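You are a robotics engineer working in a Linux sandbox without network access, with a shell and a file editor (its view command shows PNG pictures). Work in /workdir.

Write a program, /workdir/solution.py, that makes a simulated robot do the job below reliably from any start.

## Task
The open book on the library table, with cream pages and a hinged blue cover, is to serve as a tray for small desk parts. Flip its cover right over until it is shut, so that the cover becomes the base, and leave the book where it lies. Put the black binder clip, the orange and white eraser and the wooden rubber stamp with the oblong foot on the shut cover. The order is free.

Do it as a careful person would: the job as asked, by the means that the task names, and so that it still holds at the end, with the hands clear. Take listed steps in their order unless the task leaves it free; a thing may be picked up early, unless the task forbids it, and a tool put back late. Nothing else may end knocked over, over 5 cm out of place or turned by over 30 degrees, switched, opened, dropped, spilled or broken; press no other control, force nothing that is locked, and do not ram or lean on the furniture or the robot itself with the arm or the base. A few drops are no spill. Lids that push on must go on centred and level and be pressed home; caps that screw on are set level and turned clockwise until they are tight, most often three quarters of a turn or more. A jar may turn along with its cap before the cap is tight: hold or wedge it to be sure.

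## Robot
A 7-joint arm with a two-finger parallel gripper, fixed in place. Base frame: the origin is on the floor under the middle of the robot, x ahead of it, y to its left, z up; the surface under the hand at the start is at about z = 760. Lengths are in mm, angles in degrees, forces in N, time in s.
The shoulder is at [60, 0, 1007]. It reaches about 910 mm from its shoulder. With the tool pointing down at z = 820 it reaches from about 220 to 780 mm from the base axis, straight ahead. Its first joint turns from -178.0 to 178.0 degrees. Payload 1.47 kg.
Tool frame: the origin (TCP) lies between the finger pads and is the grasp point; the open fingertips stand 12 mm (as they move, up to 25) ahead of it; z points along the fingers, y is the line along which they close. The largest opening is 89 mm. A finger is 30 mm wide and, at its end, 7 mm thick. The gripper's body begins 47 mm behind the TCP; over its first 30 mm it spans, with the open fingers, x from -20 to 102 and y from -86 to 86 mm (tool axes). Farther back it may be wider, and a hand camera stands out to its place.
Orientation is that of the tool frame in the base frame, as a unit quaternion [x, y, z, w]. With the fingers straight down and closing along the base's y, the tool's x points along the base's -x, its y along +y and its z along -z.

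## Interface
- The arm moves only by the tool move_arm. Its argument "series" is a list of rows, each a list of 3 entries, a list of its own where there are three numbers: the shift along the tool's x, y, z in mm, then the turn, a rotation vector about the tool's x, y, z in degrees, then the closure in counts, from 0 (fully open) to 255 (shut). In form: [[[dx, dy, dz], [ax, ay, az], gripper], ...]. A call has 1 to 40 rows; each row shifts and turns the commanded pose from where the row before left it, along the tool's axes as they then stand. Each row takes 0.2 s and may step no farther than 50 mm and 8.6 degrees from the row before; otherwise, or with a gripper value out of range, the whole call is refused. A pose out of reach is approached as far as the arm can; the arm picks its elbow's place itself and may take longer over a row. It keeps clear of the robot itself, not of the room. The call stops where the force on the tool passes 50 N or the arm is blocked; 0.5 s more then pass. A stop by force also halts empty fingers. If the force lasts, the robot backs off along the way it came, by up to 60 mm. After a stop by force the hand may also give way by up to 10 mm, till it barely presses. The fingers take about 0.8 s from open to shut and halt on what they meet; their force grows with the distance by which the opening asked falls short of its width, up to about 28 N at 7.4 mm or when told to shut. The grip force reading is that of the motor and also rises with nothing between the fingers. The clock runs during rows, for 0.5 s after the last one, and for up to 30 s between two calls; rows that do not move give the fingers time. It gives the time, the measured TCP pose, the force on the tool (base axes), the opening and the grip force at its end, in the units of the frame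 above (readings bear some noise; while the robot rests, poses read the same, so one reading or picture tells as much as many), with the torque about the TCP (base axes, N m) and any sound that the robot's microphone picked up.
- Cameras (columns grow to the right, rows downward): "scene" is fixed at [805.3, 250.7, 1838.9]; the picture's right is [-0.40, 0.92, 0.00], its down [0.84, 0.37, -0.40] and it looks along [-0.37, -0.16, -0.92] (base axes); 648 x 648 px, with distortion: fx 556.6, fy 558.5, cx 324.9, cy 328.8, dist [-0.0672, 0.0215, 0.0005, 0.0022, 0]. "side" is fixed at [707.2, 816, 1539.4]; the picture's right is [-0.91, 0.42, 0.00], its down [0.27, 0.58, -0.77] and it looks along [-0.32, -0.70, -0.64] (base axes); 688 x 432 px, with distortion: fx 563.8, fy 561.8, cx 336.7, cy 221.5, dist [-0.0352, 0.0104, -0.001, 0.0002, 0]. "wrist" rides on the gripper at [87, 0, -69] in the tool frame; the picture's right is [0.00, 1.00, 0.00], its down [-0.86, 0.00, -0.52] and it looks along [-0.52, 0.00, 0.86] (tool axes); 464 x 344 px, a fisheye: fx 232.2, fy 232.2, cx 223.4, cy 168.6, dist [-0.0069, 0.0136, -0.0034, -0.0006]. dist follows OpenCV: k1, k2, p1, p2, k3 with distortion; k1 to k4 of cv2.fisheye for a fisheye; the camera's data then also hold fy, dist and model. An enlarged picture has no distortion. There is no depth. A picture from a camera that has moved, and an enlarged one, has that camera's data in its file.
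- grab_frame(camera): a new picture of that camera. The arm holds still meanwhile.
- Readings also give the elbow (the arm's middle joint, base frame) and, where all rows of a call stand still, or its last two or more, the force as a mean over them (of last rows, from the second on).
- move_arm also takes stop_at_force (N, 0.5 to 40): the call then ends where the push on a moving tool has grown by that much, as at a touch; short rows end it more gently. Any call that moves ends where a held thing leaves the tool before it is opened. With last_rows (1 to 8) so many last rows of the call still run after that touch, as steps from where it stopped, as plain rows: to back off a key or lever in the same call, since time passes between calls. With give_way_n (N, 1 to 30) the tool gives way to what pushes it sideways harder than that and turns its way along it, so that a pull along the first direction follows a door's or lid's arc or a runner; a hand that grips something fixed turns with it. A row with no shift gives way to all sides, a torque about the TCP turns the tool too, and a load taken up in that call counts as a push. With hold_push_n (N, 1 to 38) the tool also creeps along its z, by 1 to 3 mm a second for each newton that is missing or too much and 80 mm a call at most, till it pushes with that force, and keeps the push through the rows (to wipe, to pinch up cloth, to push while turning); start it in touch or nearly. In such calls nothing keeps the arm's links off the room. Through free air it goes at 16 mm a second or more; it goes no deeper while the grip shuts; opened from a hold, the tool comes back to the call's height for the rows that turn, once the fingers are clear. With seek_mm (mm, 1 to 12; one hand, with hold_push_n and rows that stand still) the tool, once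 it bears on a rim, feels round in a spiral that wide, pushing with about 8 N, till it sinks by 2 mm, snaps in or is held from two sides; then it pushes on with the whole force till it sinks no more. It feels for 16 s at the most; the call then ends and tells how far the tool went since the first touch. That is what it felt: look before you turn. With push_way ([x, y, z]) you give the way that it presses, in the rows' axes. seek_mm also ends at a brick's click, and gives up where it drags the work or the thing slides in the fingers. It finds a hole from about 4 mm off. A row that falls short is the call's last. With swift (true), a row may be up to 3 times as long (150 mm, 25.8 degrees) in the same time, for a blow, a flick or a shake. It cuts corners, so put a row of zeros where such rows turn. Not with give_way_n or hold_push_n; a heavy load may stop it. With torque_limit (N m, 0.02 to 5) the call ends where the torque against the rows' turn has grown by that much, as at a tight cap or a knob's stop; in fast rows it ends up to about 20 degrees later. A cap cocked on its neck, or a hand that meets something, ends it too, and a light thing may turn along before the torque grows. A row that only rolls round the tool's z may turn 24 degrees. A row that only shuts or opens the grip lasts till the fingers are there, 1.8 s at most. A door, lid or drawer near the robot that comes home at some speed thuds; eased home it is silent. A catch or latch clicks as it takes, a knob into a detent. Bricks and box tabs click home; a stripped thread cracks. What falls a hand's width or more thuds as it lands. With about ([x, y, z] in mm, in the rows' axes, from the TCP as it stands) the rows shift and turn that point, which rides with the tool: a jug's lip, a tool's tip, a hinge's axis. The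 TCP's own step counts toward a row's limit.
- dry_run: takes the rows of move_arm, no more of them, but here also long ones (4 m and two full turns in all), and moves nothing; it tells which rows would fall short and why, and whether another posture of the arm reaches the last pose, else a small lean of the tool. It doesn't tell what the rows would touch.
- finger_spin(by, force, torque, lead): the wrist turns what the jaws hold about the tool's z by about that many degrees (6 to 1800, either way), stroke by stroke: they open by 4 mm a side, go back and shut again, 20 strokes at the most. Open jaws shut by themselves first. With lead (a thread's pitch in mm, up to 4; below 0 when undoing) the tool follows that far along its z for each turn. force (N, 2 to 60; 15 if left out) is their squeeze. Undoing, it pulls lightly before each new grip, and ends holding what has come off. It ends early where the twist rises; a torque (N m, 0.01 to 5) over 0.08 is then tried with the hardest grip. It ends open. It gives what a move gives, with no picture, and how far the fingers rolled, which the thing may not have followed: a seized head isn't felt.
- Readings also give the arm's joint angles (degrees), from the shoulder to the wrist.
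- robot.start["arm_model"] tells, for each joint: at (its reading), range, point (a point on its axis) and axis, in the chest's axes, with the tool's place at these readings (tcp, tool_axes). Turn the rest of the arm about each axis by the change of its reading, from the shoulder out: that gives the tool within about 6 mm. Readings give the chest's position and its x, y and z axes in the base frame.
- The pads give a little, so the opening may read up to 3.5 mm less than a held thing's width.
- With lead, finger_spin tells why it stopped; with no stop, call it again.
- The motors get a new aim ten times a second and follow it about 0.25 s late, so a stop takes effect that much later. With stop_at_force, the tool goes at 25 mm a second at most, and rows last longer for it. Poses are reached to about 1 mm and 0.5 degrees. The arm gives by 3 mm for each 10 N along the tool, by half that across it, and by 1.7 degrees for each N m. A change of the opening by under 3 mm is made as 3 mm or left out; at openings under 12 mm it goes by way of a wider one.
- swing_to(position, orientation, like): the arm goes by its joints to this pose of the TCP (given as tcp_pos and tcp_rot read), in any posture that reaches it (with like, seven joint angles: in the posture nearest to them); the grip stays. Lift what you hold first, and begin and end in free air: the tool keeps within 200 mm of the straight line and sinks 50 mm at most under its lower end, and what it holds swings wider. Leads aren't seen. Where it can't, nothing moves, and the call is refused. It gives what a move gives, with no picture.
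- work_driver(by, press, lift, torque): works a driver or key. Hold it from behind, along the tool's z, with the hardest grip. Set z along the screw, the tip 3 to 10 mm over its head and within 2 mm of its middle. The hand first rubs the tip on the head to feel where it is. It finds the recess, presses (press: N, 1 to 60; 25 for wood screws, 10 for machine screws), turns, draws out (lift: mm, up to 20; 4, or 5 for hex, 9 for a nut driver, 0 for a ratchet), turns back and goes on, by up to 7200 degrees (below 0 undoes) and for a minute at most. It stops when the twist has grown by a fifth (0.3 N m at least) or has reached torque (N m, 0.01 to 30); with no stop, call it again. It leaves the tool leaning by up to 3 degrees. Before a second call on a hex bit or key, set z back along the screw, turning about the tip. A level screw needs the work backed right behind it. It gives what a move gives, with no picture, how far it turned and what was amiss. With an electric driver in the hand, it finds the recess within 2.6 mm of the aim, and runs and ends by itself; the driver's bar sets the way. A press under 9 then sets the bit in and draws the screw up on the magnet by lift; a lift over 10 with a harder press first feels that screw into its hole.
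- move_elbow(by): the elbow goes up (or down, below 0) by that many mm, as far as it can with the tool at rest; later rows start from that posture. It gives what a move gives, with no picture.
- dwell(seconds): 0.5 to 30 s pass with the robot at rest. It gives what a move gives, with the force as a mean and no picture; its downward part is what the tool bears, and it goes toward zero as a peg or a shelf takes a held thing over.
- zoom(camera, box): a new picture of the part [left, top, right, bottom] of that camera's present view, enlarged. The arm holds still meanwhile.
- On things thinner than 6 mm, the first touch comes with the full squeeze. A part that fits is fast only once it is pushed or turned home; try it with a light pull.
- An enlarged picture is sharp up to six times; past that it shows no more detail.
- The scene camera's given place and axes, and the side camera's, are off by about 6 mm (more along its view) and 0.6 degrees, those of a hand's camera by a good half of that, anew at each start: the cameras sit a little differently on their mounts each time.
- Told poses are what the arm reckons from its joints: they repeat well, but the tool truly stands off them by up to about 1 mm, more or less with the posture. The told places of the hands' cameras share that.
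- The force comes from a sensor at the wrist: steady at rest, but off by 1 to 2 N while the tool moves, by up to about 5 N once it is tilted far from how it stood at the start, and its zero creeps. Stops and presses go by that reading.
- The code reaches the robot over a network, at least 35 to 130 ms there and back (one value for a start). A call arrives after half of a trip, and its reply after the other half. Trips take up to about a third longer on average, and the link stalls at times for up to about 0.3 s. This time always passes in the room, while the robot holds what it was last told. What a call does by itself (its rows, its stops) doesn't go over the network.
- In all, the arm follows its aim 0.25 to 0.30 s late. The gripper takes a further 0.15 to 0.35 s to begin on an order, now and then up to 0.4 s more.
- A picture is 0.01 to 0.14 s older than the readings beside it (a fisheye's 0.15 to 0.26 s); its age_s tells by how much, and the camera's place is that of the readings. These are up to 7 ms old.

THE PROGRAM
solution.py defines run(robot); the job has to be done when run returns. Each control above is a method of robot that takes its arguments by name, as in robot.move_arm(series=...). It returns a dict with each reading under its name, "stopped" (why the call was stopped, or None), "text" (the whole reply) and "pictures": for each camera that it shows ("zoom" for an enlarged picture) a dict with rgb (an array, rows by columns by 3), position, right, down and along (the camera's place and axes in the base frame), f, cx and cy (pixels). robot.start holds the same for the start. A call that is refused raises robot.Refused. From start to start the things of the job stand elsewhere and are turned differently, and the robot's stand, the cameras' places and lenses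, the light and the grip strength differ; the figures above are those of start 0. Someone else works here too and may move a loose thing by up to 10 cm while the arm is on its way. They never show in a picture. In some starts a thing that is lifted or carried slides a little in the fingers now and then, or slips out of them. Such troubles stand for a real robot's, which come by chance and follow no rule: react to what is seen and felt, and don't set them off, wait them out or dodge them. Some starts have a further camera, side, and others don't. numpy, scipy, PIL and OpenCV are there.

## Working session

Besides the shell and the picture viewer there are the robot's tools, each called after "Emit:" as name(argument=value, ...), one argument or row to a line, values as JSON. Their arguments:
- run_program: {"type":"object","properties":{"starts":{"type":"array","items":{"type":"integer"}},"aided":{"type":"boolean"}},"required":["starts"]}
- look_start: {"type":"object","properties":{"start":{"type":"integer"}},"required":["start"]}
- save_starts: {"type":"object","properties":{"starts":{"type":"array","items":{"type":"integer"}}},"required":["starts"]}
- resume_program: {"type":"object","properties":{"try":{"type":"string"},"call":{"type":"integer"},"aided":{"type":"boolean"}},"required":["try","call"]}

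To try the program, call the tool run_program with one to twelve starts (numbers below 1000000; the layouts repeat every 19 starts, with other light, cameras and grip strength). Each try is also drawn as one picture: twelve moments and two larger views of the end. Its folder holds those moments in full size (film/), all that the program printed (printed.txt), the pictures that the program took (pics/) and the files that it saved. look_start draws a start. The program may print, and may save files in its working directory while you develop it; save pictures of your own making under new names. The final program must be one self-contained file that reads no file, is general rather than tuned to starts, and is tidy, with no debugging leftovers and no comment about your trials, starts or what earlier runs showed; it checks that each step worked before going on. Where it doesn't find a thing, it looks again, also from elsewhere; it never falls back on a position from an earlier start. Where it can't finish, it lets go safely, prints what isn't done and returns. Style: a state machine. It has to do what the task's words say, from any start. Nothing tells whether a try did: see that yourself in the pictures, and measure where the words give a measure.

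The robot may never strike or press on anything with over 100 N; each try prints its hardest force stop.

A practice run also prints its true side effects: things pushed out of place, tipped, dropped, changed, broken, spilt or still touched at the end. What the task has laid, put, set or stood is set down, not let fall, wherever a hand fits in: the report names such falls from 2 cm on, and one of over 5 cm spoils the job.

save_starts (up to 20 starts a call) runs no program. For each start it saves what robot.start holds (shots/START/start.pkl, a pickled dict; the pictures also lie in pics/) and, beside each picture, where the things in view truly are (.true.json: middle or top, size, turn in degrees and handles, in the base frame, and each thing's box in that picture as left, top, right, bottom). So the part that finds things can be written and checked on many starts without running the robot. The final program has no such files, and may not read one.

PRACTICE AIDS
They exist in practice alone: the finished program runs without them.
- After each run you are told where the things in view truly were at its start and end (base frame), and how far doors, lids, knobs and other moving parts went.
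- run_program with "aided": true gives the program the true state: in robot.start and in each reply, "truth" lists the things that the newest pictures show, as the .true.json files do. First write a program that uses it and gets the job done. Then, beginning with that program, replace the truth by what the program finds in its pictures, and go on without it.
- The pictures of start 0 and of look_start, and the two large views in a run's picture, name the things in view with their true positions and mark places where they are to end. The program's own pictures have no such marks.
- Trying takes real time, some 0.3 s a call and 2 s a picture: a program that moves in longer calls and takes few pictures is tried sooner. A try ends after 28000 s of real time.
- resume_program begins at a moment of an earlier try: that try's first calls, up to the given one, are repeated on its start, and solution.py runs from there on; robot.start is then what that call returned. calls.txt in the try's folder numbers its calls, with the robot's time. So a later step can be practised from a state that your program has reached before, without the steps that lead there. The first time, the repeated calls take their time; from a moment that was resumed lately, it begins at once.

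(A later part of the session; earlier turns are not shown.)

```bash
cd /workdir && cat src/c_see.py
```

```text
# ---------------------------------------------------------------- seeing

USUAL_TABLE_COLOUR = np.array([0.5, 0.56, 4.45])
FAIR_FIT, GOOD_FIT, SURE_FIT, UPRIGHT_BONUS = 0.45, 0.6, 0.68, 40.0


def colour_features(rgb):
    """Redness, yellowness and brightness of each pixel, as logarithms."""
    log = np.log(cv2.GaussianBlur(rgb.astype(np.float32), (0, 0), 0.8) + 6)
    return np.dstack([log[..., 0] - log[..., 1], log[..., 1] - log[..., 2], log[..., 1]])


def table_colour(rgb):
    """The colour features of the wooden top, the reddest large area; None if too little of it shows."""
    pixels = colour_features(rgb)[::3, ::3].reshape(-1, 3)
    pixels = pixels[pixels[:, 2] > 3.7]
    if len(pixels) < 500:
        return None
    colour = np.median(pixels[pixels[:, 0] >= np.percentile(pixels[:, 0], 80)], axis=0)
    for _ in range(4):
        alike = (np.abs(pixels - colour) < (0.09, 0.15, 0.6)).all(1)
        if alike.mean() < 0.08:
            return None
        colour = np.median(pixels[alike], axis=0)
    return colour if colour[0] > 0.25 and colour[1] > 0.25 else None


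def colour_map(features, colour):
    """How well each pixel (0 to 1) shows the colour; the features are relative to the table's."""
    red, yellow, bright = features[..., 0], features[..., 1], features[..., 2]
    tint = yellow - red
    if colour == "table":
        tests = [ramp(red, -0.2, -0.1), ramp(red, 0.2, 0.1), ramp(tint, -0.25, -0.15), ramp(yellow, 0.3, 0.2)]
    elif colour == "orange":
        tests = [ramp(red, -0.05, 0.02), ramp(tint, -0.22, -0.14), ramp(red + 0.2 * bright + 0.2 * yellow, 0.06, 0.13)]
    elif colour == "white":
        tests = [ramp(red, -0.2, -0.35), ramp(red, -0.72, -0.62), ramp(yellow, -0.2, -0.38), ramp(bright, -0.2, 0.2)]
    elif colour == "black":
        grey = np.minimum(ramp(yellow, -0.05, -0.25), ramp(red + 0.25 * bright, -0.2, -0.36))
        tests = [ramp(bright, 0.0, -0.3), ramp(red, -0.7, -0.58), np.maximum(grey, ramp(bright, -0.75, -1.1))]
    elif colour == "wood":
        tests = [ramp(tint, 0.02, 0.1), ramp(red, -0.02, -0.1), ramp(red, -0.4, -0.32),
                 ramp(yellow, 0.4, 0.2), ramp(yellow, -0.28, -0.18)]
    elif colour == "red":
        tests = [ramp(red, 0.0, 0.15), ramp(tint, -0.15, -0.35)]
    elif colour == "cream":
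        tests = [ramp(red, -0.2, -0.3), ramp(bright, 0.35, 0.6), ramp(yellow, 0.1, -0.05), ramp(tint, -0.08, 0.0)]
    elif colour == "brown":
        tests = [ramp(red, -0.14, -0.22), ramp(red, -0.46, -0.38), ramp(bright, 0.6, 0.4),
                 ramp(bright, -0.7, -0.4), ramp(tint, -0.06, 0.0)]
    elif colour == "cover":
        tests = [ramp(red, -0.45, -0.7), ramp(tint, -0.17, -0.07), ramp(yellow, -0.4, -0.6)]
    else:
        tests = [ramp(red, -0.45, -0.6), ramp(tint, -0.1, -0.2)]
    return np.minimum.reduce(tests).astype(np.float32)


class View:
    """A picture with its camera. Pixels that show the robot's own hand count as unseen."""

    def __init__(self, picture, table, hand=(), mount_error=np.zeros(6)):
        self.picture = picture
        axes = np.column_stack([picture["right"], picture["down"], picture["along"]])
        self.told = Pose(np.array(picture["position"], float), axes)
        self.camera = self.told.nudged(mount_error)
        self.eye = self.camera.pos
        self.features = (colour_features(picture["rgb"]) - table).astype(np.float32)
        self.seen = np.ones(self.features.shape[:2], np.float32)
        for piece in hand:
            cv2.fillConvexPoly(self.seen, cv2.convexHull(self.project(piece).astype(np.int32)), 0)
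        if picture.get("model") == "fisheye":
            self.seen[cv2.erode(picture["rgb"].max(2), np.ones((5, 5))) < 3] = 0

    def project(self, points):
        """Pixels (column, row) of points in the base frame."""
        pic = self.picture
        c = self.camera.local(points)
        k = pic.get("dist")
        if pic.get("model") == "fisheye":
            r = np.hypot(c[..., 0], c[..., 1]) + 1e-9
            t = np.arctan2(r, c[..., 2])
            gain = t * (1 + k[0] * t**2 + k[1] * t**4 + k[2] * t**6 + k[3] * t**8) / r
            x, y = c[..., 0] * gain, c[..., 1] * gain
        else:
            depth = np.maximum(c[..., 2], 5.0)
            x, y = c[..., 0] / depth, c[..., 1] / depth
            if k is not None:
                r2 = np.minimum(x * x + y * y, 2.0)
                gain = 1 + k[0] * r2 + k[1] * r2**2 + k[4] * r2**3
                x, y = (x * gain + 2 * k[2] * x * y + k[3] * (r2 + 2 * x * x),
                        y * gain + k[2] * (r2 + 2 * y * y) + 2 * k[3] * x * y)
        return np.stack([pic["cx"] + pic["f"] * x, pic["cy"] + pic.get("fy", pic["f"]) * y], -1)

    def box_around(self, points):
        """The part of the picture that holds the points, or None if they lie outside it."""
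        pixels = self.project(points)
        size = self.seen.shape[::-1]
        low, high = np.clip(pixels.min(0), 0, size), np.clip(pixels.max(0), 0, size)
        return [int(v) for v in (*low, *high)] if (high - low).min() > 20 else None

    def sample(self, points):
        """Colour features at a grid of points, and whether each is seen."""
        pixels = self.project(points).astype(np.float32)
        return (cv2.remap(self.features, pixels, None, cv2.INTER_LINEAR),
                cv2.remap(self.seen, pixels, None, cv2.INTER_NEAREST))


class Sheet:
    """What a view shows on a square of a plane, redrawn at so many mm a pixel."""

    def __init__(self, view, plane, radius, scale):
        self.view, self.plane, self.scale, self.half = view, plane, scale, int(radius / scale)
        steps = np.arange(-self.half, self.half + 1) * scale
        x, y = np.meshgrid(steps, steps)
        self.points = plane.apply(np.dstack([x, y, np.zeros_like(x)]))
        self.features, self.seen = view.sample(self.points)
        self.eye = plane.local(view.eye)

    def colour(self, name):
        return colour_map(self.features, name) * self.seen

    def pixels(self, points):
        """Where the camera's rays through these points cross the sheet."""
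        rays = self.plane.local(points) - self.eye
        return (self.eye[:2] - rays[:, :2] * (self.eye[2] / rays[:, 2:])) / self.scale + self.half


def disc(radius):
    return cv2.getStructuringElement(cv2.MORPH_ELLIPSE, (2 * int(radius) + 1,) * 2)


def fill(image, pixels, value):
    cv2.fillConvexPoly(image, cv2.convexHull(np.rint(pixels * 8).astype(np.int32)), value, shift=3)


def meet(eye, point, surface, height=0.0):
    """Where the ray from the eye through the point passes at this height over the surface."""
    a, b = surface.local(eye), surface.local(point)
    return surface.apply(a + (b - a) * (a[2] - height) / (a[2] - b[2]))


# A cover's frame has its origin in the middle of the face that is up, x from the hinge to the
# fore-edge and z up. The patterns list (colour, x range, y range, weight) in that frame.
OPEN_PATTERN = [("cream", (-HALF_W, HALF_W), (-HALF_L, HALF_L), 0.6),
                ("cream", (-3 * HALF_W, -HALF_W), (-HALF_L, -15), 0.3),
                ("brown", (-3 * HALF_W, -HALF_W), (15, HALF_L), 0.1),
                ("cream", (-3 * HALF_W, -HALF_W), (15, HALF_L), -0.3),
                ("cream", (HALF_W + 5, HALF_W + 25), (-HALF_L, HALF_L), -0.15),
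                ("cream", (-3 * HALF_W, HALF_W), (-HALF_L - 25, -HALF_L - 5), -0.15),
                ("cream", (-HALF_W, HALF_W), (HALF_L + 5, HALF_L + 25), -0.15)]
SHUT_PATTERN = [("cover", (-HALF_W, HALF_W), (-HALF_L, HALF_L), 1.6),
                ("cover", (-HALF_W - 15, HALF_W + 15), (-HALF_L - 15, HALF_L + 15), -0.86)]


def match_cover(view, pattern, planes, radius):
    """The best place and turn of the pattern on any of the planes, as (score, pose)."""
    scale, half = 5.0, 50
    best = (-1.0, None)
    for plane in planes:
        sheet = Sheet(view, plane, radius + half * scale, scale)
        maps = {colour: sheet.colour(colour) for colour, *_ in pattern}
        if pattern is SHUT_PATTERN:     # close the holes that parts on the cover leave in its colour
            maps["cover"] = cv2.morphologyEx(maps["cover"], cv2.MORPH_CLOSE, disc(40 / scale))
        for yaw in range(0, 360, 8):
            rot = turn(UP, yaw)
            kernels = {colour: np.zeros((2 * half + 1,) * 2, np.float32) for colour in maps}
            for colour, xs, ys, weight in pattern:
                area = np.zeros_like(kernels[colour])
                fill(area, (corners(xs, ys, [0]) @ rot.T)[:, :2] / scale + half, 1)
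                kernels[colour] += area * weight / area.sum()
            score = sum(cv2.matchTemplate(maps[c], kernels[c], cv2.TM_CCORR) for c in maps)
            _, top, _, (col, row) = cv2.minMaxLoc(score)
            if top > best[0]:
                best = (top, Pose(sheet.points[row + half, col + half], plane.rot @ rot))
    return best


def fit_cover(view, colour, guess):
    """Fit the cover's outline to the edges of the colour; returns (share of edge found, pose)."""
    t = np.linspace(-0.9, 0.9, 25)
    one, zero = np.ones_like(t), np.zeros_like(t)
    outline = np.vstack([np.column_stack(side) for s in (-1, 1) for side in
                         ((s * HALF_W * one, t * HALF_L, zero), (t * HALF_W, s * HALF_L * one, zero))])
    outward = np.vstack([np.column_stack(side) for s in (-1, 1) for side in
                         ((s * one, zero, zero), (zero, s * one, zero))])

    def misses(change, pose, edge, which):
        pose = pose.nudged(change)
        eye, rays = pose.local(view.eye), (edge - view.eye) @ pose.rot
        on_cover = eye - rays * (eye[2] / rays[:, 2:])
        return np.r_[((on_cover - outline[which]) * outward[which]).sum(1), 0.01 * change]

    pose = guess
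    for reach in (25, 15, 8, 4, 3):
        steps = np.arange(-reach - 3, reach + 3, 0.25)
        points = pose.apply(outline[:, None] + steps[None, :, None] * outward[:, None])
        features, seen = view.sample(points)
        inside = colour_map(features, colour)
        drop = cv2.filter2D(inside, -1, np.array([[1] * 6 + [0] + [-1] * 6], np.float32) / 6)
        drop *= cv2.erode(seen, np.ones((1, 15))) * (np.abs(steps) <= reach)
        at = (drop * (1 - 0.3 * np.abs(steps) / reach)).argmax(1)
        which = np.flatnonzero(drop[np.arange(len(at)), at] > 0.4)
        if len(which) < 20:
            return 0.0, guess
        edge = points[which, at[which]]
        result = least_squares(misses, np.zeros(6), loss="cauchy", f_scale=reach / 8, args=(pose, edge, which))
        pose = pose.nudged(result.x)
    return (np.abs(result.fun[:-6]) < 1.2).sum() / len(outline), pose


def find_cover(view, near, radius):
    """The book's cover round a point, roughly: (pose, whether it is shut), or None."""
    planes = [level([*near[:2], TABLE_Z + height]) for height in range(30, 151, 30)]
    score, pose, shut = max(((*match_cover(view, pattern, planes, radius), pattern is SHUT_PATTERN)
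                             for pattern in (OPEN_PATTERN, SHUT_PATTERN)), key=lambda match: match[0])
    return (pose, shut) if score > 0.5 else None


def edge_in_place(view, cover):
    """Whether the open cover's fore-edge shows where it is expected: cream inside, and not outside."""
    shares = []
    for offsets in (np.linspace(-25, -8, 6), np.linspace(8, 25, 6)):
        features, seen = view.sample(cover.apply(corners(HALF_W + offsets, np.linspace(-80, 80, 17), [0]))[None])
        shares.append((colour_map(features, "cream") * seen).sum() / (seen.sum() + 1))
    return shares[0] - shares[1] > 0.4


def find_tin(view, cover):
    """Middle of the top and radius of the round tin that shows under the shut book, or None."""
    sheet = Sheet(view, level(cover.pos - 35 * UP), 170, 2.0)
    book = np.zeros(sheet.seen.shape, np.uint8)
    fill(book, sheet.pixels(cover.apply(corners((-HALF_W, HALF_W), (-HALF_L, HALF_L), (0, -26)))), 1)
    near = np.ones((7, 7))
    tin = cv2.morphologyEx((sheet.colour("tin") > 0.5) * (1 - book), cv2.MORPH_OPEN, np.ones((3, 3)))
    beside_table = cv2.dilate((sheet.colour("table") > 0.5).astype(np.uint8), near)
    rim = sheet.points[(tin - cv2.erode(tin, np.ones((3, 3)))) * beside_table > cv2.dilate(book, near)]
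    if len(rim) < 40:
        return None
    result = least_squares(lambda c: np.r_[np.linalg.norm(rim[:, :2] - c[:2], axis=1) - c[2], c[2] - 100],
                           [*cover.pos[:2], 100.0], loss="soft_l1")
    if np.median(np.abs(result.fun)) > 3:
        return None
    return np.r_[result.x[:2], rim[0, 2]], result.x[2]


@dataclass
class Sighting:
    """A part's fitted pose. Gain (mm2) compares fits in one view; quality (0 to 1) judges a fit."""
    part: Part
    rest: str
    surface: Pose
    pose: Pose
    gain: float
    quality: float

    @property
    def middle(self):
        return self.pose.apply(self.part.middle)

    def twin(self):
        """The other way that a symmetric part may lie with the same outline."""
        pose, rests = self.pose @ self.part.symmetry, self.part.rests
        return replace(self, pose=pose, rest=max(rests, key=lambda rest: self.surface.z @ pose.rot @ rests[rest][0]))


class Silhouette:
    """Compares a part's outline, in any pose, with the colours that a view shows round a point.

    Patches of the part's main colour that do not come near the point belong to other things.
    """

    def __init__(self, view, part, point, radius, scale):
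        self.part = part
        sight = point - view.eye
        self.sheet = Sheet(view, Pose(point, frame(sight, np.cross(sight, [0.6, 0.8, 0.1]))), radius, scale)
        self.colours = sorted({colour for colour, _ in part.pieces})
        self.maps = [self.sheet.colour(colour) for colour in self.colours]
        main = self.maps[self.colours.index(part.pieces[0][0])]
        _, patches = cv2.connectedComponents(cv2.dilate(self.solid(main), disc(5 / scale)))
        central = patches[np.linalg.norm(self.sheet.points - point, axis=2) < 22]
        main[~np.isin(patches, np.unique(central)) & (patches > 0)] = 0
        self.votes = [2 * m - 0.8 * self.sheet.seen for m in self.maps]
        bright = np.ascontiguousarray(self.sheet.features[..., 2])
        wire = disc(2 / scale + 1)
        thin = cv2.morphologyEx(bright, cv2.MORPH_CLOSE, wire) - cv2.morphologyEx(bright, cv2.MORPH_OPEN, wire)
        self.votes.append(((2 * ramp(thin, 0.1, 0.4) - 0.6) * self.sheet.seen).astype(np.float32))

    def solid(self, colour):
        return cv2.morphologyEx((colour > 0.5).astype(np.uint8), cv2.MORPH_OPEN, disc(2 / self.sheet.scale))

    def draw(self, pose):
        """An image that holds, for each pixel, the number of the vote map that it takes (from 1)."""
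        image = np.zeros(self.sheet.seen.shape, np.uint8)
        eye = pose.local(self.sheet.view.eye)
        for points in self.part.wires:
            pixels = np.rint(self.sheet.pixels(pose.apply(points)) * 8).astype(np.int32)
            cv2.polylines(image, [pixels], False, len(self.votes), max(1, int(1.6 / self.sheet.scale)), shift=3)
        for colour, points in sorted(self.part.pieces, key=lambda p: -np.linalg.norm(p[1].mean(0) - eye)):
            fill(image, self.sheet.pixels(pose.apply(points)), self.colours.index(colour) + 1)
        return image

    def gain(self, pose):
        image = self.draw(pose)
        return float(sum(v[image == k + 1].sum() for k, v in enumerate(self.votes))) * self.sheet.scale**2

    def best_shift(self, pose):
        """The gain at the best shift of the outline within the sheet, and where the middle then shows."""
        image = self.draw(pose)
        x, y, w, h = cv2.boundingRect(image)
        image = image[y:y + h, x:x + w]
        gains = sum(cv2.matchTemplate(v, (image == k + 1).astype(np.float32), cv2.TM_CCORR)
                    for k, v in enumerate(self.votes) if (image == k + 1).any())
        _, top, _, (col, row) = cv2.minMaxLoc(gains)
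        middle = self.sheet.pixels(pose.apply([self.part.middle]))[0] + (col - x, row - y)
        return top, self.sheet.plane.apply(np.r_[(middle - self.sheet.half) * self.sheet.scale, 0])

    def filled(self, pose):
        """The share of the outline, as far as it is seen, that shows the right colours."""
        image = self.draw(pose)
        hit = sum(m[image == k + 1].sum() for k, m in enumerate(self.maps))
        return float(hit / (self.sheet.seen[(image > 0) & (image <= len(self.maps))].sum() + 1))

    def quality(self, pose):
        """Overlap of the outline with the patch of its colours; unseen pixels count half."""
        image = self.draw(pose)
        body = (image > 0) & (image <= len(self.maps))
        if not body.any():
            return 0.0
        hit = self.filled(pose) * self.sheet.seen[body].sum()
        commonest = self.maps[np.bincount(image[body]).argmax() - 1]
        _, patches = cv2.connectedComponents(self.solid(commonest) | body)
        spill = commonest[np.isin(patches, np.unique(patches[body])) & (image == 0)].sum()
        on_sheet = (np.abs(self.sheet.pixels(pose.apply(self.part.points)) / self.sheet.half - 1) < 1.1).all(1).mean()
        return float(on_sheet * hit / ((0.5 + 0.5 * self.sheet.seen[body]).sum() + self.part.fussiness * spill))


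def climb(score, start, steps, rounds):
    """Pattern search for the highest score."""
    best, top = np.array(start, float), score(start)
    for change in np.array(steps) / 2.0 ** np.arange(rounds)[:, None]:
        for _ in range(8):
            before = top
            for move in np.vstack([np.diag(change), -np.diag(change)]):
                value = score(best + move)
                if value > top:
                    best, top = best + move, value
            if top == before:
                break
    return best, top


def fit_part(view, part, surface, near, rests, radius=75.0, scale=0.5):
    """Sightings of the part near a point on the surface, one for each way of resting, the best first."""
    coarse = Silhouette(view, part, near, radius, max(scale, 1.25))
    x, y, _ = surface.local(near)
    guesses = []
    for rest in rests:
        shifts = []
        for yaw in range(0, 360, 15):
            pose = part.resting(rest, surface, x, y, yaw)
            gain, shown = coarse.best_shift(pose)
            middle = meet(view.eye, shown, surface, surface.local(pose.apply(part.middle))[2])
            shifts.append((gain, yaw, middle))
        shifts.sort(key=lambda s: -s[0])
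        for least, most in ((0, 0), (50, 130), (135, 180)):
            guesses.append(next((rest, yaw, middle) for _, yaw, middle in shifts
                                if least <= abs((yaw - shifts[0][1] + 180) % 360 - 180) <= most))
    fine = Silhouette(view, part, near, radius, scale)
    found = {}
    for rest, yaw, middle in guesses:
        state, gain = climb(lambda s: fine.gain(part.resting(rest, surface, *s)),
                            [*surface.local(middle)[:2], yaw], (2.0, 2.0, 6.0), 3)
        if rest not in found or gain > found[rest].gain:
            pose = part.resting(rest, surface, *state)
            found[rest] = Sighting(part, rest, surface, pose, gain, fine.quality(pose))
    return sorted(found.values(), key=lambda s: -s.gain)


def spot_part(view, part, surface, rests, centre, radius, count=4):
    """Likely sightings of the part within the radius of a point, the best first."""
    plane = Pose(meet(centre + surface.z, centre, surface, 10.0), surface.rot)
    sheet = Sheet(view, plane, radius, 2.5)
    colour = sheet.colour(part.pieces[0][0])
    blobs = cv2.GaussianBlur(colour, (0, 0), 3.5) - 1.5 * cv2.GaussianBlur(colour, (0, 0), 14)
    blobs[np.linalg.norm((sheet.points - SHOULDER)[..., :2], axis=2) > 900] = 0
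    found = []
    for _ in range(count):
        _, top, _, (col, row) = cv2.minMaxLoc(blobs)
        if top < 0.08:
            break
        cv2.circle(blobs, (col, row), 18, 0, -1)
        fits = fit_part(view, part, surface, sheet.points[row, col], rests, scale=1.25)
        found.append(fits[0])
    return sorted(found, key=lambda s: -s.quality)


def part_on_cover(view, part, cover):
    """The part's sighting on the shut cover, or None."""
    rests = part.distinct_rests
    for rough in spot_part(view, part, cover, rests, cover.pos, 125, count=3):
        fits = fit_part(view, part, cover, rough.middle, rests, 65)
        best = max(fits, key=lambda fit: fit.gain + UPRIGHT_BONUS * (fit.rest == "upright"))
        if best.quality > GOOD_FIT and (np.abs(cover.local(best.middle)[:2]) < (HALF_W - 6, HALF_L - 6)).all():
            return best
    return None


def shows_lettering(view, eraser):
    """Whether the lettering on the eraser's sleeve shows where this pose has its top."""
    features, _ = view.sample(eraser.apply(corners(np.linspace(-21, 1, 60), np.linspace(-4, 4, 17), [12]))[None])
    return features[..., 2].std() > 0.06


def lies_well(sighting):
    """Whether a part on the cover is the right way up, with all of it inside the cover's edges."""
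    footprint = sighting.surface.local(sighting.pose.apply(sighting.part.points))[:, :2]
    return sighting.rest == "upright" and (np.abs(footprint) < (HALF_W, HALF_L)).all()


def fit_mount(shots):
    """The error of the hand camera's told place, from (view, fitted cover) pairs of one cover.

    Returns that error, the cover's pose, and the largest disagreement (mm) that is left.
    """
    outline = corners((-HALF_W, HALF_W), (-HALF_L, HALF_L), [0])
    measured = [view.camera.local(cover.apply(outline)) for view, cover in shots]
    first = shots[0][1]

    def misses(x):
        points = first.nudged(x[6:]).apply(outline)
        across = []
        for (view, _), seen in zip(shots, measured):
            expected = view.told.nudged(x[:6]).local(points)
            across.append(expected[:, :2] - seen[:, :2] * expected[:, 2:] / seen[:, 2:])
        return np.r_[np.ravel(across), x[:3] / 6, x[3:6] / 0.8]

    result = least_squares(misses, np.zeros(12))
    return result.x[:6], first.nudged(result.x[6:]), np.abs(result.fun[:-6]).max()
```

```bash
cd /workdir && cat src/g_job.py
```

```text
# ---------------------------------------------------------------- the job

class State(Enum):
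    PREPARE = auto()
    FIND_BOOK = auto()
    CALIBRATE = auto()
    SHUT_COVER = auto()
    INSPECT = auto()
    FIND_PART = auto()
    AIM = auto()
    PUSH_FREE = auto()
    GRIP = auto()
    CARRY = auto()
    SET_DOWN = auto()
    RECOVER = auto()
    END = auto()


MOST_STEPS, MOST_FLIPS, MOST_SEARCHES, MOST_LOOKS, MOST_MISHAPS = 300, 4, 12, 4, 25
WORK_AREA = (SHOULDER + (300, 0, 0), 650)       # middle and radius


class Job:
    """The state machine. Each state is a method that does one step, checks it and names the next."""

    def __init__(self, robot):
        self.robot, self.arm = robot, Arm(robot)
        self.eyes = Eyes(robot, self.arm)
        self.tabletop = Tabletop()
        self.cover = self.tin = None
        self.shut = self.calibrated = False
        self.seen = {}                  # part -> its latest sighting
        self.fallen = {}                # part that has fallen -> its pose when it last left the fingers
        self.placed, self.handled, self.given_up = set(), set(), set()
        self.part = self.transfer = self.doubted = None
        self.looked_from = []           # the poses over the grip from which the part in hand was seen
        self.missed = []                # the places where the fingers closed on nothing that fitted
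        self.evidence = Counter()       # rest -> summed gain of the part in hand, since it last moved
        self.tries = Counter()

    def run(self):
        state = State.PREPARE
        for _ in range(MOST_STEPS):
            if state is State.END or self.tries["mishaps"] > MOST_MISHAPS:
                break
            try:
                state = getattr(self, state.name.lower())()
            except (Mishap, self.robot.Refused) as trouble:
                print(f"{state.name}: {trouble}")
                self.tries["mishaps"] += 1
                if isinstance(trouble, Slip):
                    self.fallen[self.part] = self.arm.tool @ self.transfer.held
                state = State.RECOVER
        self.end(state is State.END)

    # ---- what is known about the table

    def obstacles(self, surface=TABLE, without=None):
        """The other parts and, for work off the cover, the book on its tin."""
        blocks = [block for part, sighting in self.seen.items() if part is not without for block in blocks_of(sighting)]
        if self.cover is None or surface is not TABLE:
            return blocks
        blocks.append(Block.around(self.cover, corners((-HALF_W, HALF_W), (-HALF_L, HALF_L), (0, -28 if self.shut else -4))))
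        if not self.shut:
            blocks.append(Block.around(self.cover, corners((-3 * HALF_W, -HALF_W), (-HALF_L, HALF_L), (10, -130))))
        elif self.tin:
            blocks.append(Block(level(self.tin[0] - 100 * UP), np.array([0, 0, 102.0]), self.tin[1] + 3))
        else:
            blocks.append(Block(self.cover.shifted(-90 * UP), np.array([HALF_W, HALF_L, 60]), 20.0))
        return blocks

    def travel(self, goal):
        self.arm.move(*plan_route(self.arm.tool, goal, self.arm.shape, self.obstacles(), margin=35.0))

    def untwist(self):
        if self.arm.twisted:
            self.arm.move(way_out(self.arm.tool, self.arm.shape, self.obstacles()))
            self.arm.take_working_posture()

    def go_and_face(self, target, distance, **direction):
        """Bring the hand's camera to bear on the target, from farther off if anything is in the way."""
        self.untwist()
        shape, blocks = hand_points(WIDE_OPEN), self.obstacles()
        while clearance(viewpoint(target, distance, **direction).apply(shape), blocks) < 45:
            distance += 30
        self.travel(viewpoint(target, distance, **direction))
        self.arm.jaws(WIDE_OPEN)

    def rests_of(self, part):
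        return part.distinct_rests if part in self.handled else ["upright"]

    def survey(self):
        """Views of the table: from the fixed cameras first, then from the hand, all round."""
        for camera in self.eyes.fixed:
            yield self.eyes.look(camera)
        for bearing in (0, 30, -30, 60, -60):
            target = (SHOULDER + turn(UP, bearing) @ (600, 0, 0)) * (1, 1, 0) + TABLE.pos
            self.go_and_face(target, 480, lean=25)
            yield self.eyes.look()

    def measure_cover(self, near, **direction):
        """Look down on the book and fit its cover; returns the close view, or None if it is not there."""
        self.go_and_face(near, 340, **direction)
        wide = self.eyes.look()

        def guesses():
            if self.cover is not None:
                yield self.cover, self.shut
            yield from filter(None, [find_cover(wide, near, 200)])

        for rough, shut in guesses():
            view = self.eyes.close_up(wide, rough.pos, 165)
            share, cover = fit_cover(view, "cover" if shut else "cream", rough)
            if share > 0.55 and angle_between(cover.z, UP) < 30:
                self.cover, self.shut = cover, shut
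                return view
        return None

    def note_parts(self, view, parts, centre, radius):
        """Update the places of these parts from a view, where it shows them well."""
        for part in parts:
            found = spot_part(view, part, TABLE, self.rests_of(part), centre, radius)
            if found and found[0].quality > (SURE_FIT if part in self.seen else GOOD_FIT):
                self.seen[part] = found[0]

    def take_stock(self, parts):
        scene = self.eyes.look("scene")
        self.tabletop.update(scene)
        self.note_parts(scene, parts, *WORK_AREA)

    def way_up(self, sighting, view):
        """Tell a fallen part from its twin: by the lettering, else by how it lay as it left the fingers."""
        part = sighting.part
        if part not in self.fallen or part.symmetry is None:
            return sighting
        if part is ERASER and sighting.rest == "upright":
            return sighting if shows_lettering(view, sighting.pose) else sighting.twin()
        return min(sighting, sighting.twin(), key=lambda option: option.pose.degrees_from(self.fallen[part]))

    def sight_part(self, near, surface, radius):
        """Look for the part in hand round a point with the hand's camera; returns whether it is seen."""
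        part, rests = self.part, self.rests_of(self.part)
        wide = self.eyes.look()
        for rough in spot_part(wide, part, surface, rests, near, radius)[:2]:
            view = self.eyes.close_up(wide, rough.middle, 75)
            fits = fit_part(view, part, surface, rough.middle, rests, 65)
            misses = sum(np.linalg.norm(place - fits[0].middle) < 25 for place in self.missed)
            moved = np.linalg.norm(fits[0].middle - self.seen[part].middle) if part in self.seen else np.inf
            confirms = self.evidence and moved < 6
            if fits[0].quality < (FAIR_FIT if confirms else GOOD_FIT) + 0.07 * misses:
                continue
            if moved > 30:
                self.evidence.clear()
            self.evidence.update({fit.rest: fit.gain + UPRIGHT_BONUS * (fit.rest == "upright") for fit in fits})
            self.seen[part] = self.way_up(max(fits, key=lambda fit: self.evidence[fit.rest]), view)
            for other in set(self.seen) - self.placed - {part}:
                self.note_parts(wide, [other], self.seen[other].middle, 130)
            return True
        return False

    def still_there(self, place, shown):
        """Judge a last look from close by, where glare and the hand's shadow can mislead.

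        A doubt is overruled once the thing has been measured anew and found at the same place.
        """
        confirmed = self.doubted is not None and np.linalg.norm(self.doubted - place) < 5
        self.doubted = None if shown or confirmed else place
        return shown or confirmed

    def lower_and_let_go(self, release, surface):
        """Lower the held part until it bears on the surface, open the fingers and draw them back."""
        height = np.inf
        for _ in range(4):
            if not self.arm.feel(release.shifted(-14 * surface.z), 2, step=1.5):
                raise Mishap(f"the {self.part.name} met nothing where it was to stand")
            before, height = height, (self.arm.tool.pos - release.pos) @ surface.z
            if height < 5 or before - height < 2.5:
                break
        if height > 18:
            raise Mishap(f"the {self.part.name} met something too early")
        self.arm.jaws(min(WIDE_OPEN, self.transfer.width + 16))
        self.arm.back_off(RETREAT)

    def let_go_below(self):
        """The last resort with a held part: set it on whatever lies under it."""
        tool = self.arm.tool
        self.arm.run_rows(self.arm.rows_through([tool.shifted((TABLE_Z - tool.pos[2]) * UP)], 3), stop_at_force=2)
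        self.arm.jaws(min(WIDE_OPEN, self.transfer.width + 16))
        self.arm.back_off(RETREAT)

    def carry_to(self, release, surface):
        shape = np.vstack([hand_points(self.transfer.width), self.transfer.held.apply(self.part.body)])
        blocks = self.obstacles(without=self.part)
        lift, lower = way_out(self.arm.tool, shape, blocks), way_out(release, shape, blocks)
        ends = lift.shifted(max(0.0, 40 - (lift.pos - self.arm.tool.pos)[2]) * UP), lower.shifted(25 * surface.z)
        self.arm.move(lift, *plan_route(*ends, shape, blocks, tabletop=self.tabletop))

    # ---- the states

    def prepare(self):
        self.take_stock(PARTS)
        self.arm.take_working_posture()
        return State.FIND_BOOK

    def find_book(self):
        self.tries["book"] += 1
        if self.tries["book"] > 3 * MOST_FLIPS:
            return State.END
        if self.cover is None or not self.measure_cover(self.cover.pos):
            clues = (find_cover(view, *WORK_AREA) for view in self.survey())
            if not any(self.measure_cover(clue[0].pos) for clue in clues if clue):
                return State.END
        if self.shut:
            return State.INSPECT
        return State.SHUT_COVER if self.calibrated else State.CALIBRATE

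    def calibrate(self):
        """See the open cover from three sides, which tells how the hand's camera sits on its mount."""
        self.calibrated, shots = True, []
        for sideways, roll in ((0, 0), (18, 75), (-18, -75)):
            self.go_and_face(self.cover.pos, 320, sideways=sideways, roll=roll)
            view = self.eyes.close_up(self.eyes.look(), self.cover.pos, 145)
            share, cover = fit_cover(view, "cream", self.cover)
            if share > 0.6:
                shots.append((view, cover))
        if len(shots) >= 2:
            mount_error, cover, disagreement = fit_mount(shots)
            if disagreement < 3:
                self.eyes.mount_error, self.cover = mount_error, cover
                return State.SHUT_COVER
        return State.FIND_BOOK

    def shut_cover(self):
        self.tries["flips"] += 1
        flip = plan_flip(self.cover)
        if flip is None or self.tries["flips"] > MOST_FLIPS:
            return State.END
        before, arc, after = flip
        self.arm.jaws(CAGE_OPENING)
        self.travel(before)
        if not self.still_there(self.cover.pos, edge_in_place(self.eyes.look(), self.cover)):
            raise Mishap("the cover is not where it was")
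        if self.arm.feel(arc[0], 4):
            raise Mishap("a finger met the cover's edge")
        self.arm.move(*arc, step=20)
        self.arm.move(after, step=3)
        self.arm.move(after.shifted(80 * UP))
        self.cover, self.shut = self.cover @ Pose(np.array([-2 * HALF_W, 0, 5]), np.eye(3)), True
        return State.INSPECT

    def inspect(self):
        """Check that the book is shut, see which parts lie well on it, and choose the next one."""
        expected = {part for part, sighting in self.seen.items() if sighting.surface is not TABLE}
        found = {}
        for sideways, lean in ((0, 12), (25, 12), (-25, 12), (0, -10)):
            view = self.measure_cover(self.cover.pos, sideways=sideways, lean=lean)
            if view is None or not self.shut:
                return State.FIND_BOOK
            self.tin = self.tin or find_tin(view, self.cover)
            for part in self.handled:
                sighting = part_on_cover(view, part, self.cover)
                if sighting and (part not in found or sighting.quality > found[part].quality):
                    found[part] = self.way_up(sighting, view)
            if expected <= set(found) and all(map(lies_well, found.values())):
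                break
        self.seen = {part: sighting for part, sighting in self.seen.items() if part not in expected} | found
        self.placed = {part for part, sighting in found.items() if lies_well(sighting)}
        left = [part for part in PARTS if part not in self.placed | self.given_up]
        if not left:
            return State.END
        self.take_stock([part for part in left if part not in found])
        self.part = left[0]
        self.missed.clear()
        return State.FIND_PART

    def find_part(self):
        part = self.part
        self.tries[part] += 1
        self.evidence.clear()
        self.looked_from.clear()
        if self.tries[part] <= MOST_SEARCHES:
            for (near, surface), sideways in zip(self.clues(), cycle((0, 25, -25))):
                self.go_and_face(near, 320, lean=20, sideways=sideways)
                if self.sight_part(near, surface, 160):
                    return State.AIM
        self.given_up.add(part)
        return State.INSPECT

    def clues(self):
        """Places where the part in hand may be, the likeliest first."""
        part = self.part
        if part in self.seen:
            yield self.seen[part].middle, self.seen[part].surface
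        if part in self.fallen:
            yield self.fallen[part].pos * (1, 1, 0) + TABLE.pos, TABLE
        self.handled.add(part)
        for view in self.survey():
            for rough in spot_part(view, part, TABLE, self.rests_of(part), *WORK_AREA)[:2]:
                if rough.quality > FAIR_FIT:
                    yield rough.middle, TABLE

    def aim(self):
        """Plan the transfer, and go on looking from over the grip until the plan holds still."""
        part, sighting = self.part, self.seen[self.part]

        def blocks_on(surface):
            return self.obstacles(surface, without=part)

        self.transfer = plan_next_move(sighting, self.cover, self.tabletop, blocks_on, self.arm.tool)
        if not self.transfer:
            return State.PUSH_FREE
        hover = self.transfer.hover
        self.arm.jaws(self.transfer.opening)
        self.travel(hover)
        if len(self.looked_from) >= MOST_LOOKS or any(last.close_to(hover, 20, 20) for last in self.looked_from[-1:]):
            return State.GRIP
        self.looked_from.append(hover)
        return State.AIM if self.sight_part(sighting.middle, sighting.surface, 130) else State.FIND_PART

    def push_free(self):
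        """Slide a part that cannot be gripped where it lies into the open."""
        part, sighting = self.part, self.seen[self.part]
        push = sighting.surface is TABLE and plan_push(sighting, self.tabletop, self.obstacles(without=part))
        if not push:
            self.tries[part] += 2
            raise Mishap(f"no way to take the {part.name} where it lies")
        start, end = push
        self.handled.add(part)
        self.arm.jaws(0)
        self.travel(start.shifted(-90 * start.z))
        if not self.arm.feel(start, 3):
            self.arm.feel(end, 4, step=3)
        self.arm.back_off(90)
        return State.FIND_PART

    def grip(self):
        part, transfer = self.part, self.transfer
        source = transfer.source
        touched = self.arm.feel(transfer.grip, 6)
        filled = Silhouette(self.eyes.look(), part, source.middle, 60, 0.5).filled(source.pose)
        there = self.still_there(source.middle, filled > 0.4)
        if there and (not touched or self.arm.tool.close_to(transfer.grip, 4, 3)):
            self.arm.jaws(0)
            if abs(self.arm.opening - transfer.width) < 5:
                self.arm.holding = True
                return State.CARRY
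            self.handled.add(part)
            self.missed.append(source.middle)
            self.arm.jaws(transfer.opening)
        print(f"GRIP: the {part.name} was not between the fingers")
        self.arm.move(transfer.hover, step=20)
        return State.FIND_PART

    def carry(self):
        self.handled.add(self.part)
        self.carry_to(self.transfer.release, self.transfer.target.surface)
        return State.SET_DOWN

    def set_down(self):
        target = self.transfer.target
        self.lower_and_let_go(self.transfer.release, target.surface)
        self.seen[self.part] = target
        if self.part in self.fallen:
            self.fallen[self.part] = target.pose
        return State.FIND_PART if target.surface is TABLE else State.INSPECT

    def recover(self):
        """Put a held part back where it came from, free the fingers, and take stock again."""
        if self.arm.holding:
            self.tries["put back"] += 1
            if self.tries["put back"] <= 2:
                self.untwist()
                self.carry_to(self.transfer.grip, self.transfer.source.surface)
                self.lower_and_let_go(self.transfer.grip, self.transfer.source.surface)
            else:
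                self.let_go_below()
        else:
            self.arm.back_off(RETREAT)
        self.tries["put back"] = 0
        return State.INSPECT if self.shut else State.FIND_BOOK

    def end(self, hands_clear):
        """Leave the hand empty and clear of everything, and tell what is not done."""
        try:
            if self.arm.holding:
                self.let_go_below()
            if not hands_clear:
                self.arm.back_off(RETREAT)
        except (Mishap, self.robot.Refused) as trouble:
            print(f"END: {trouble}")
        missing = [] if self.shut else ["the cover is not shut"]
        missing += [f"the {part.name} is not upright on the cover" for part in PARTS if part not in self.placed]
        print("Not done: " + "; ".join(missing) if missing else "Done: the book is shut, with all three parts on it.")


def run(robot):
    Job(robot).run()
```

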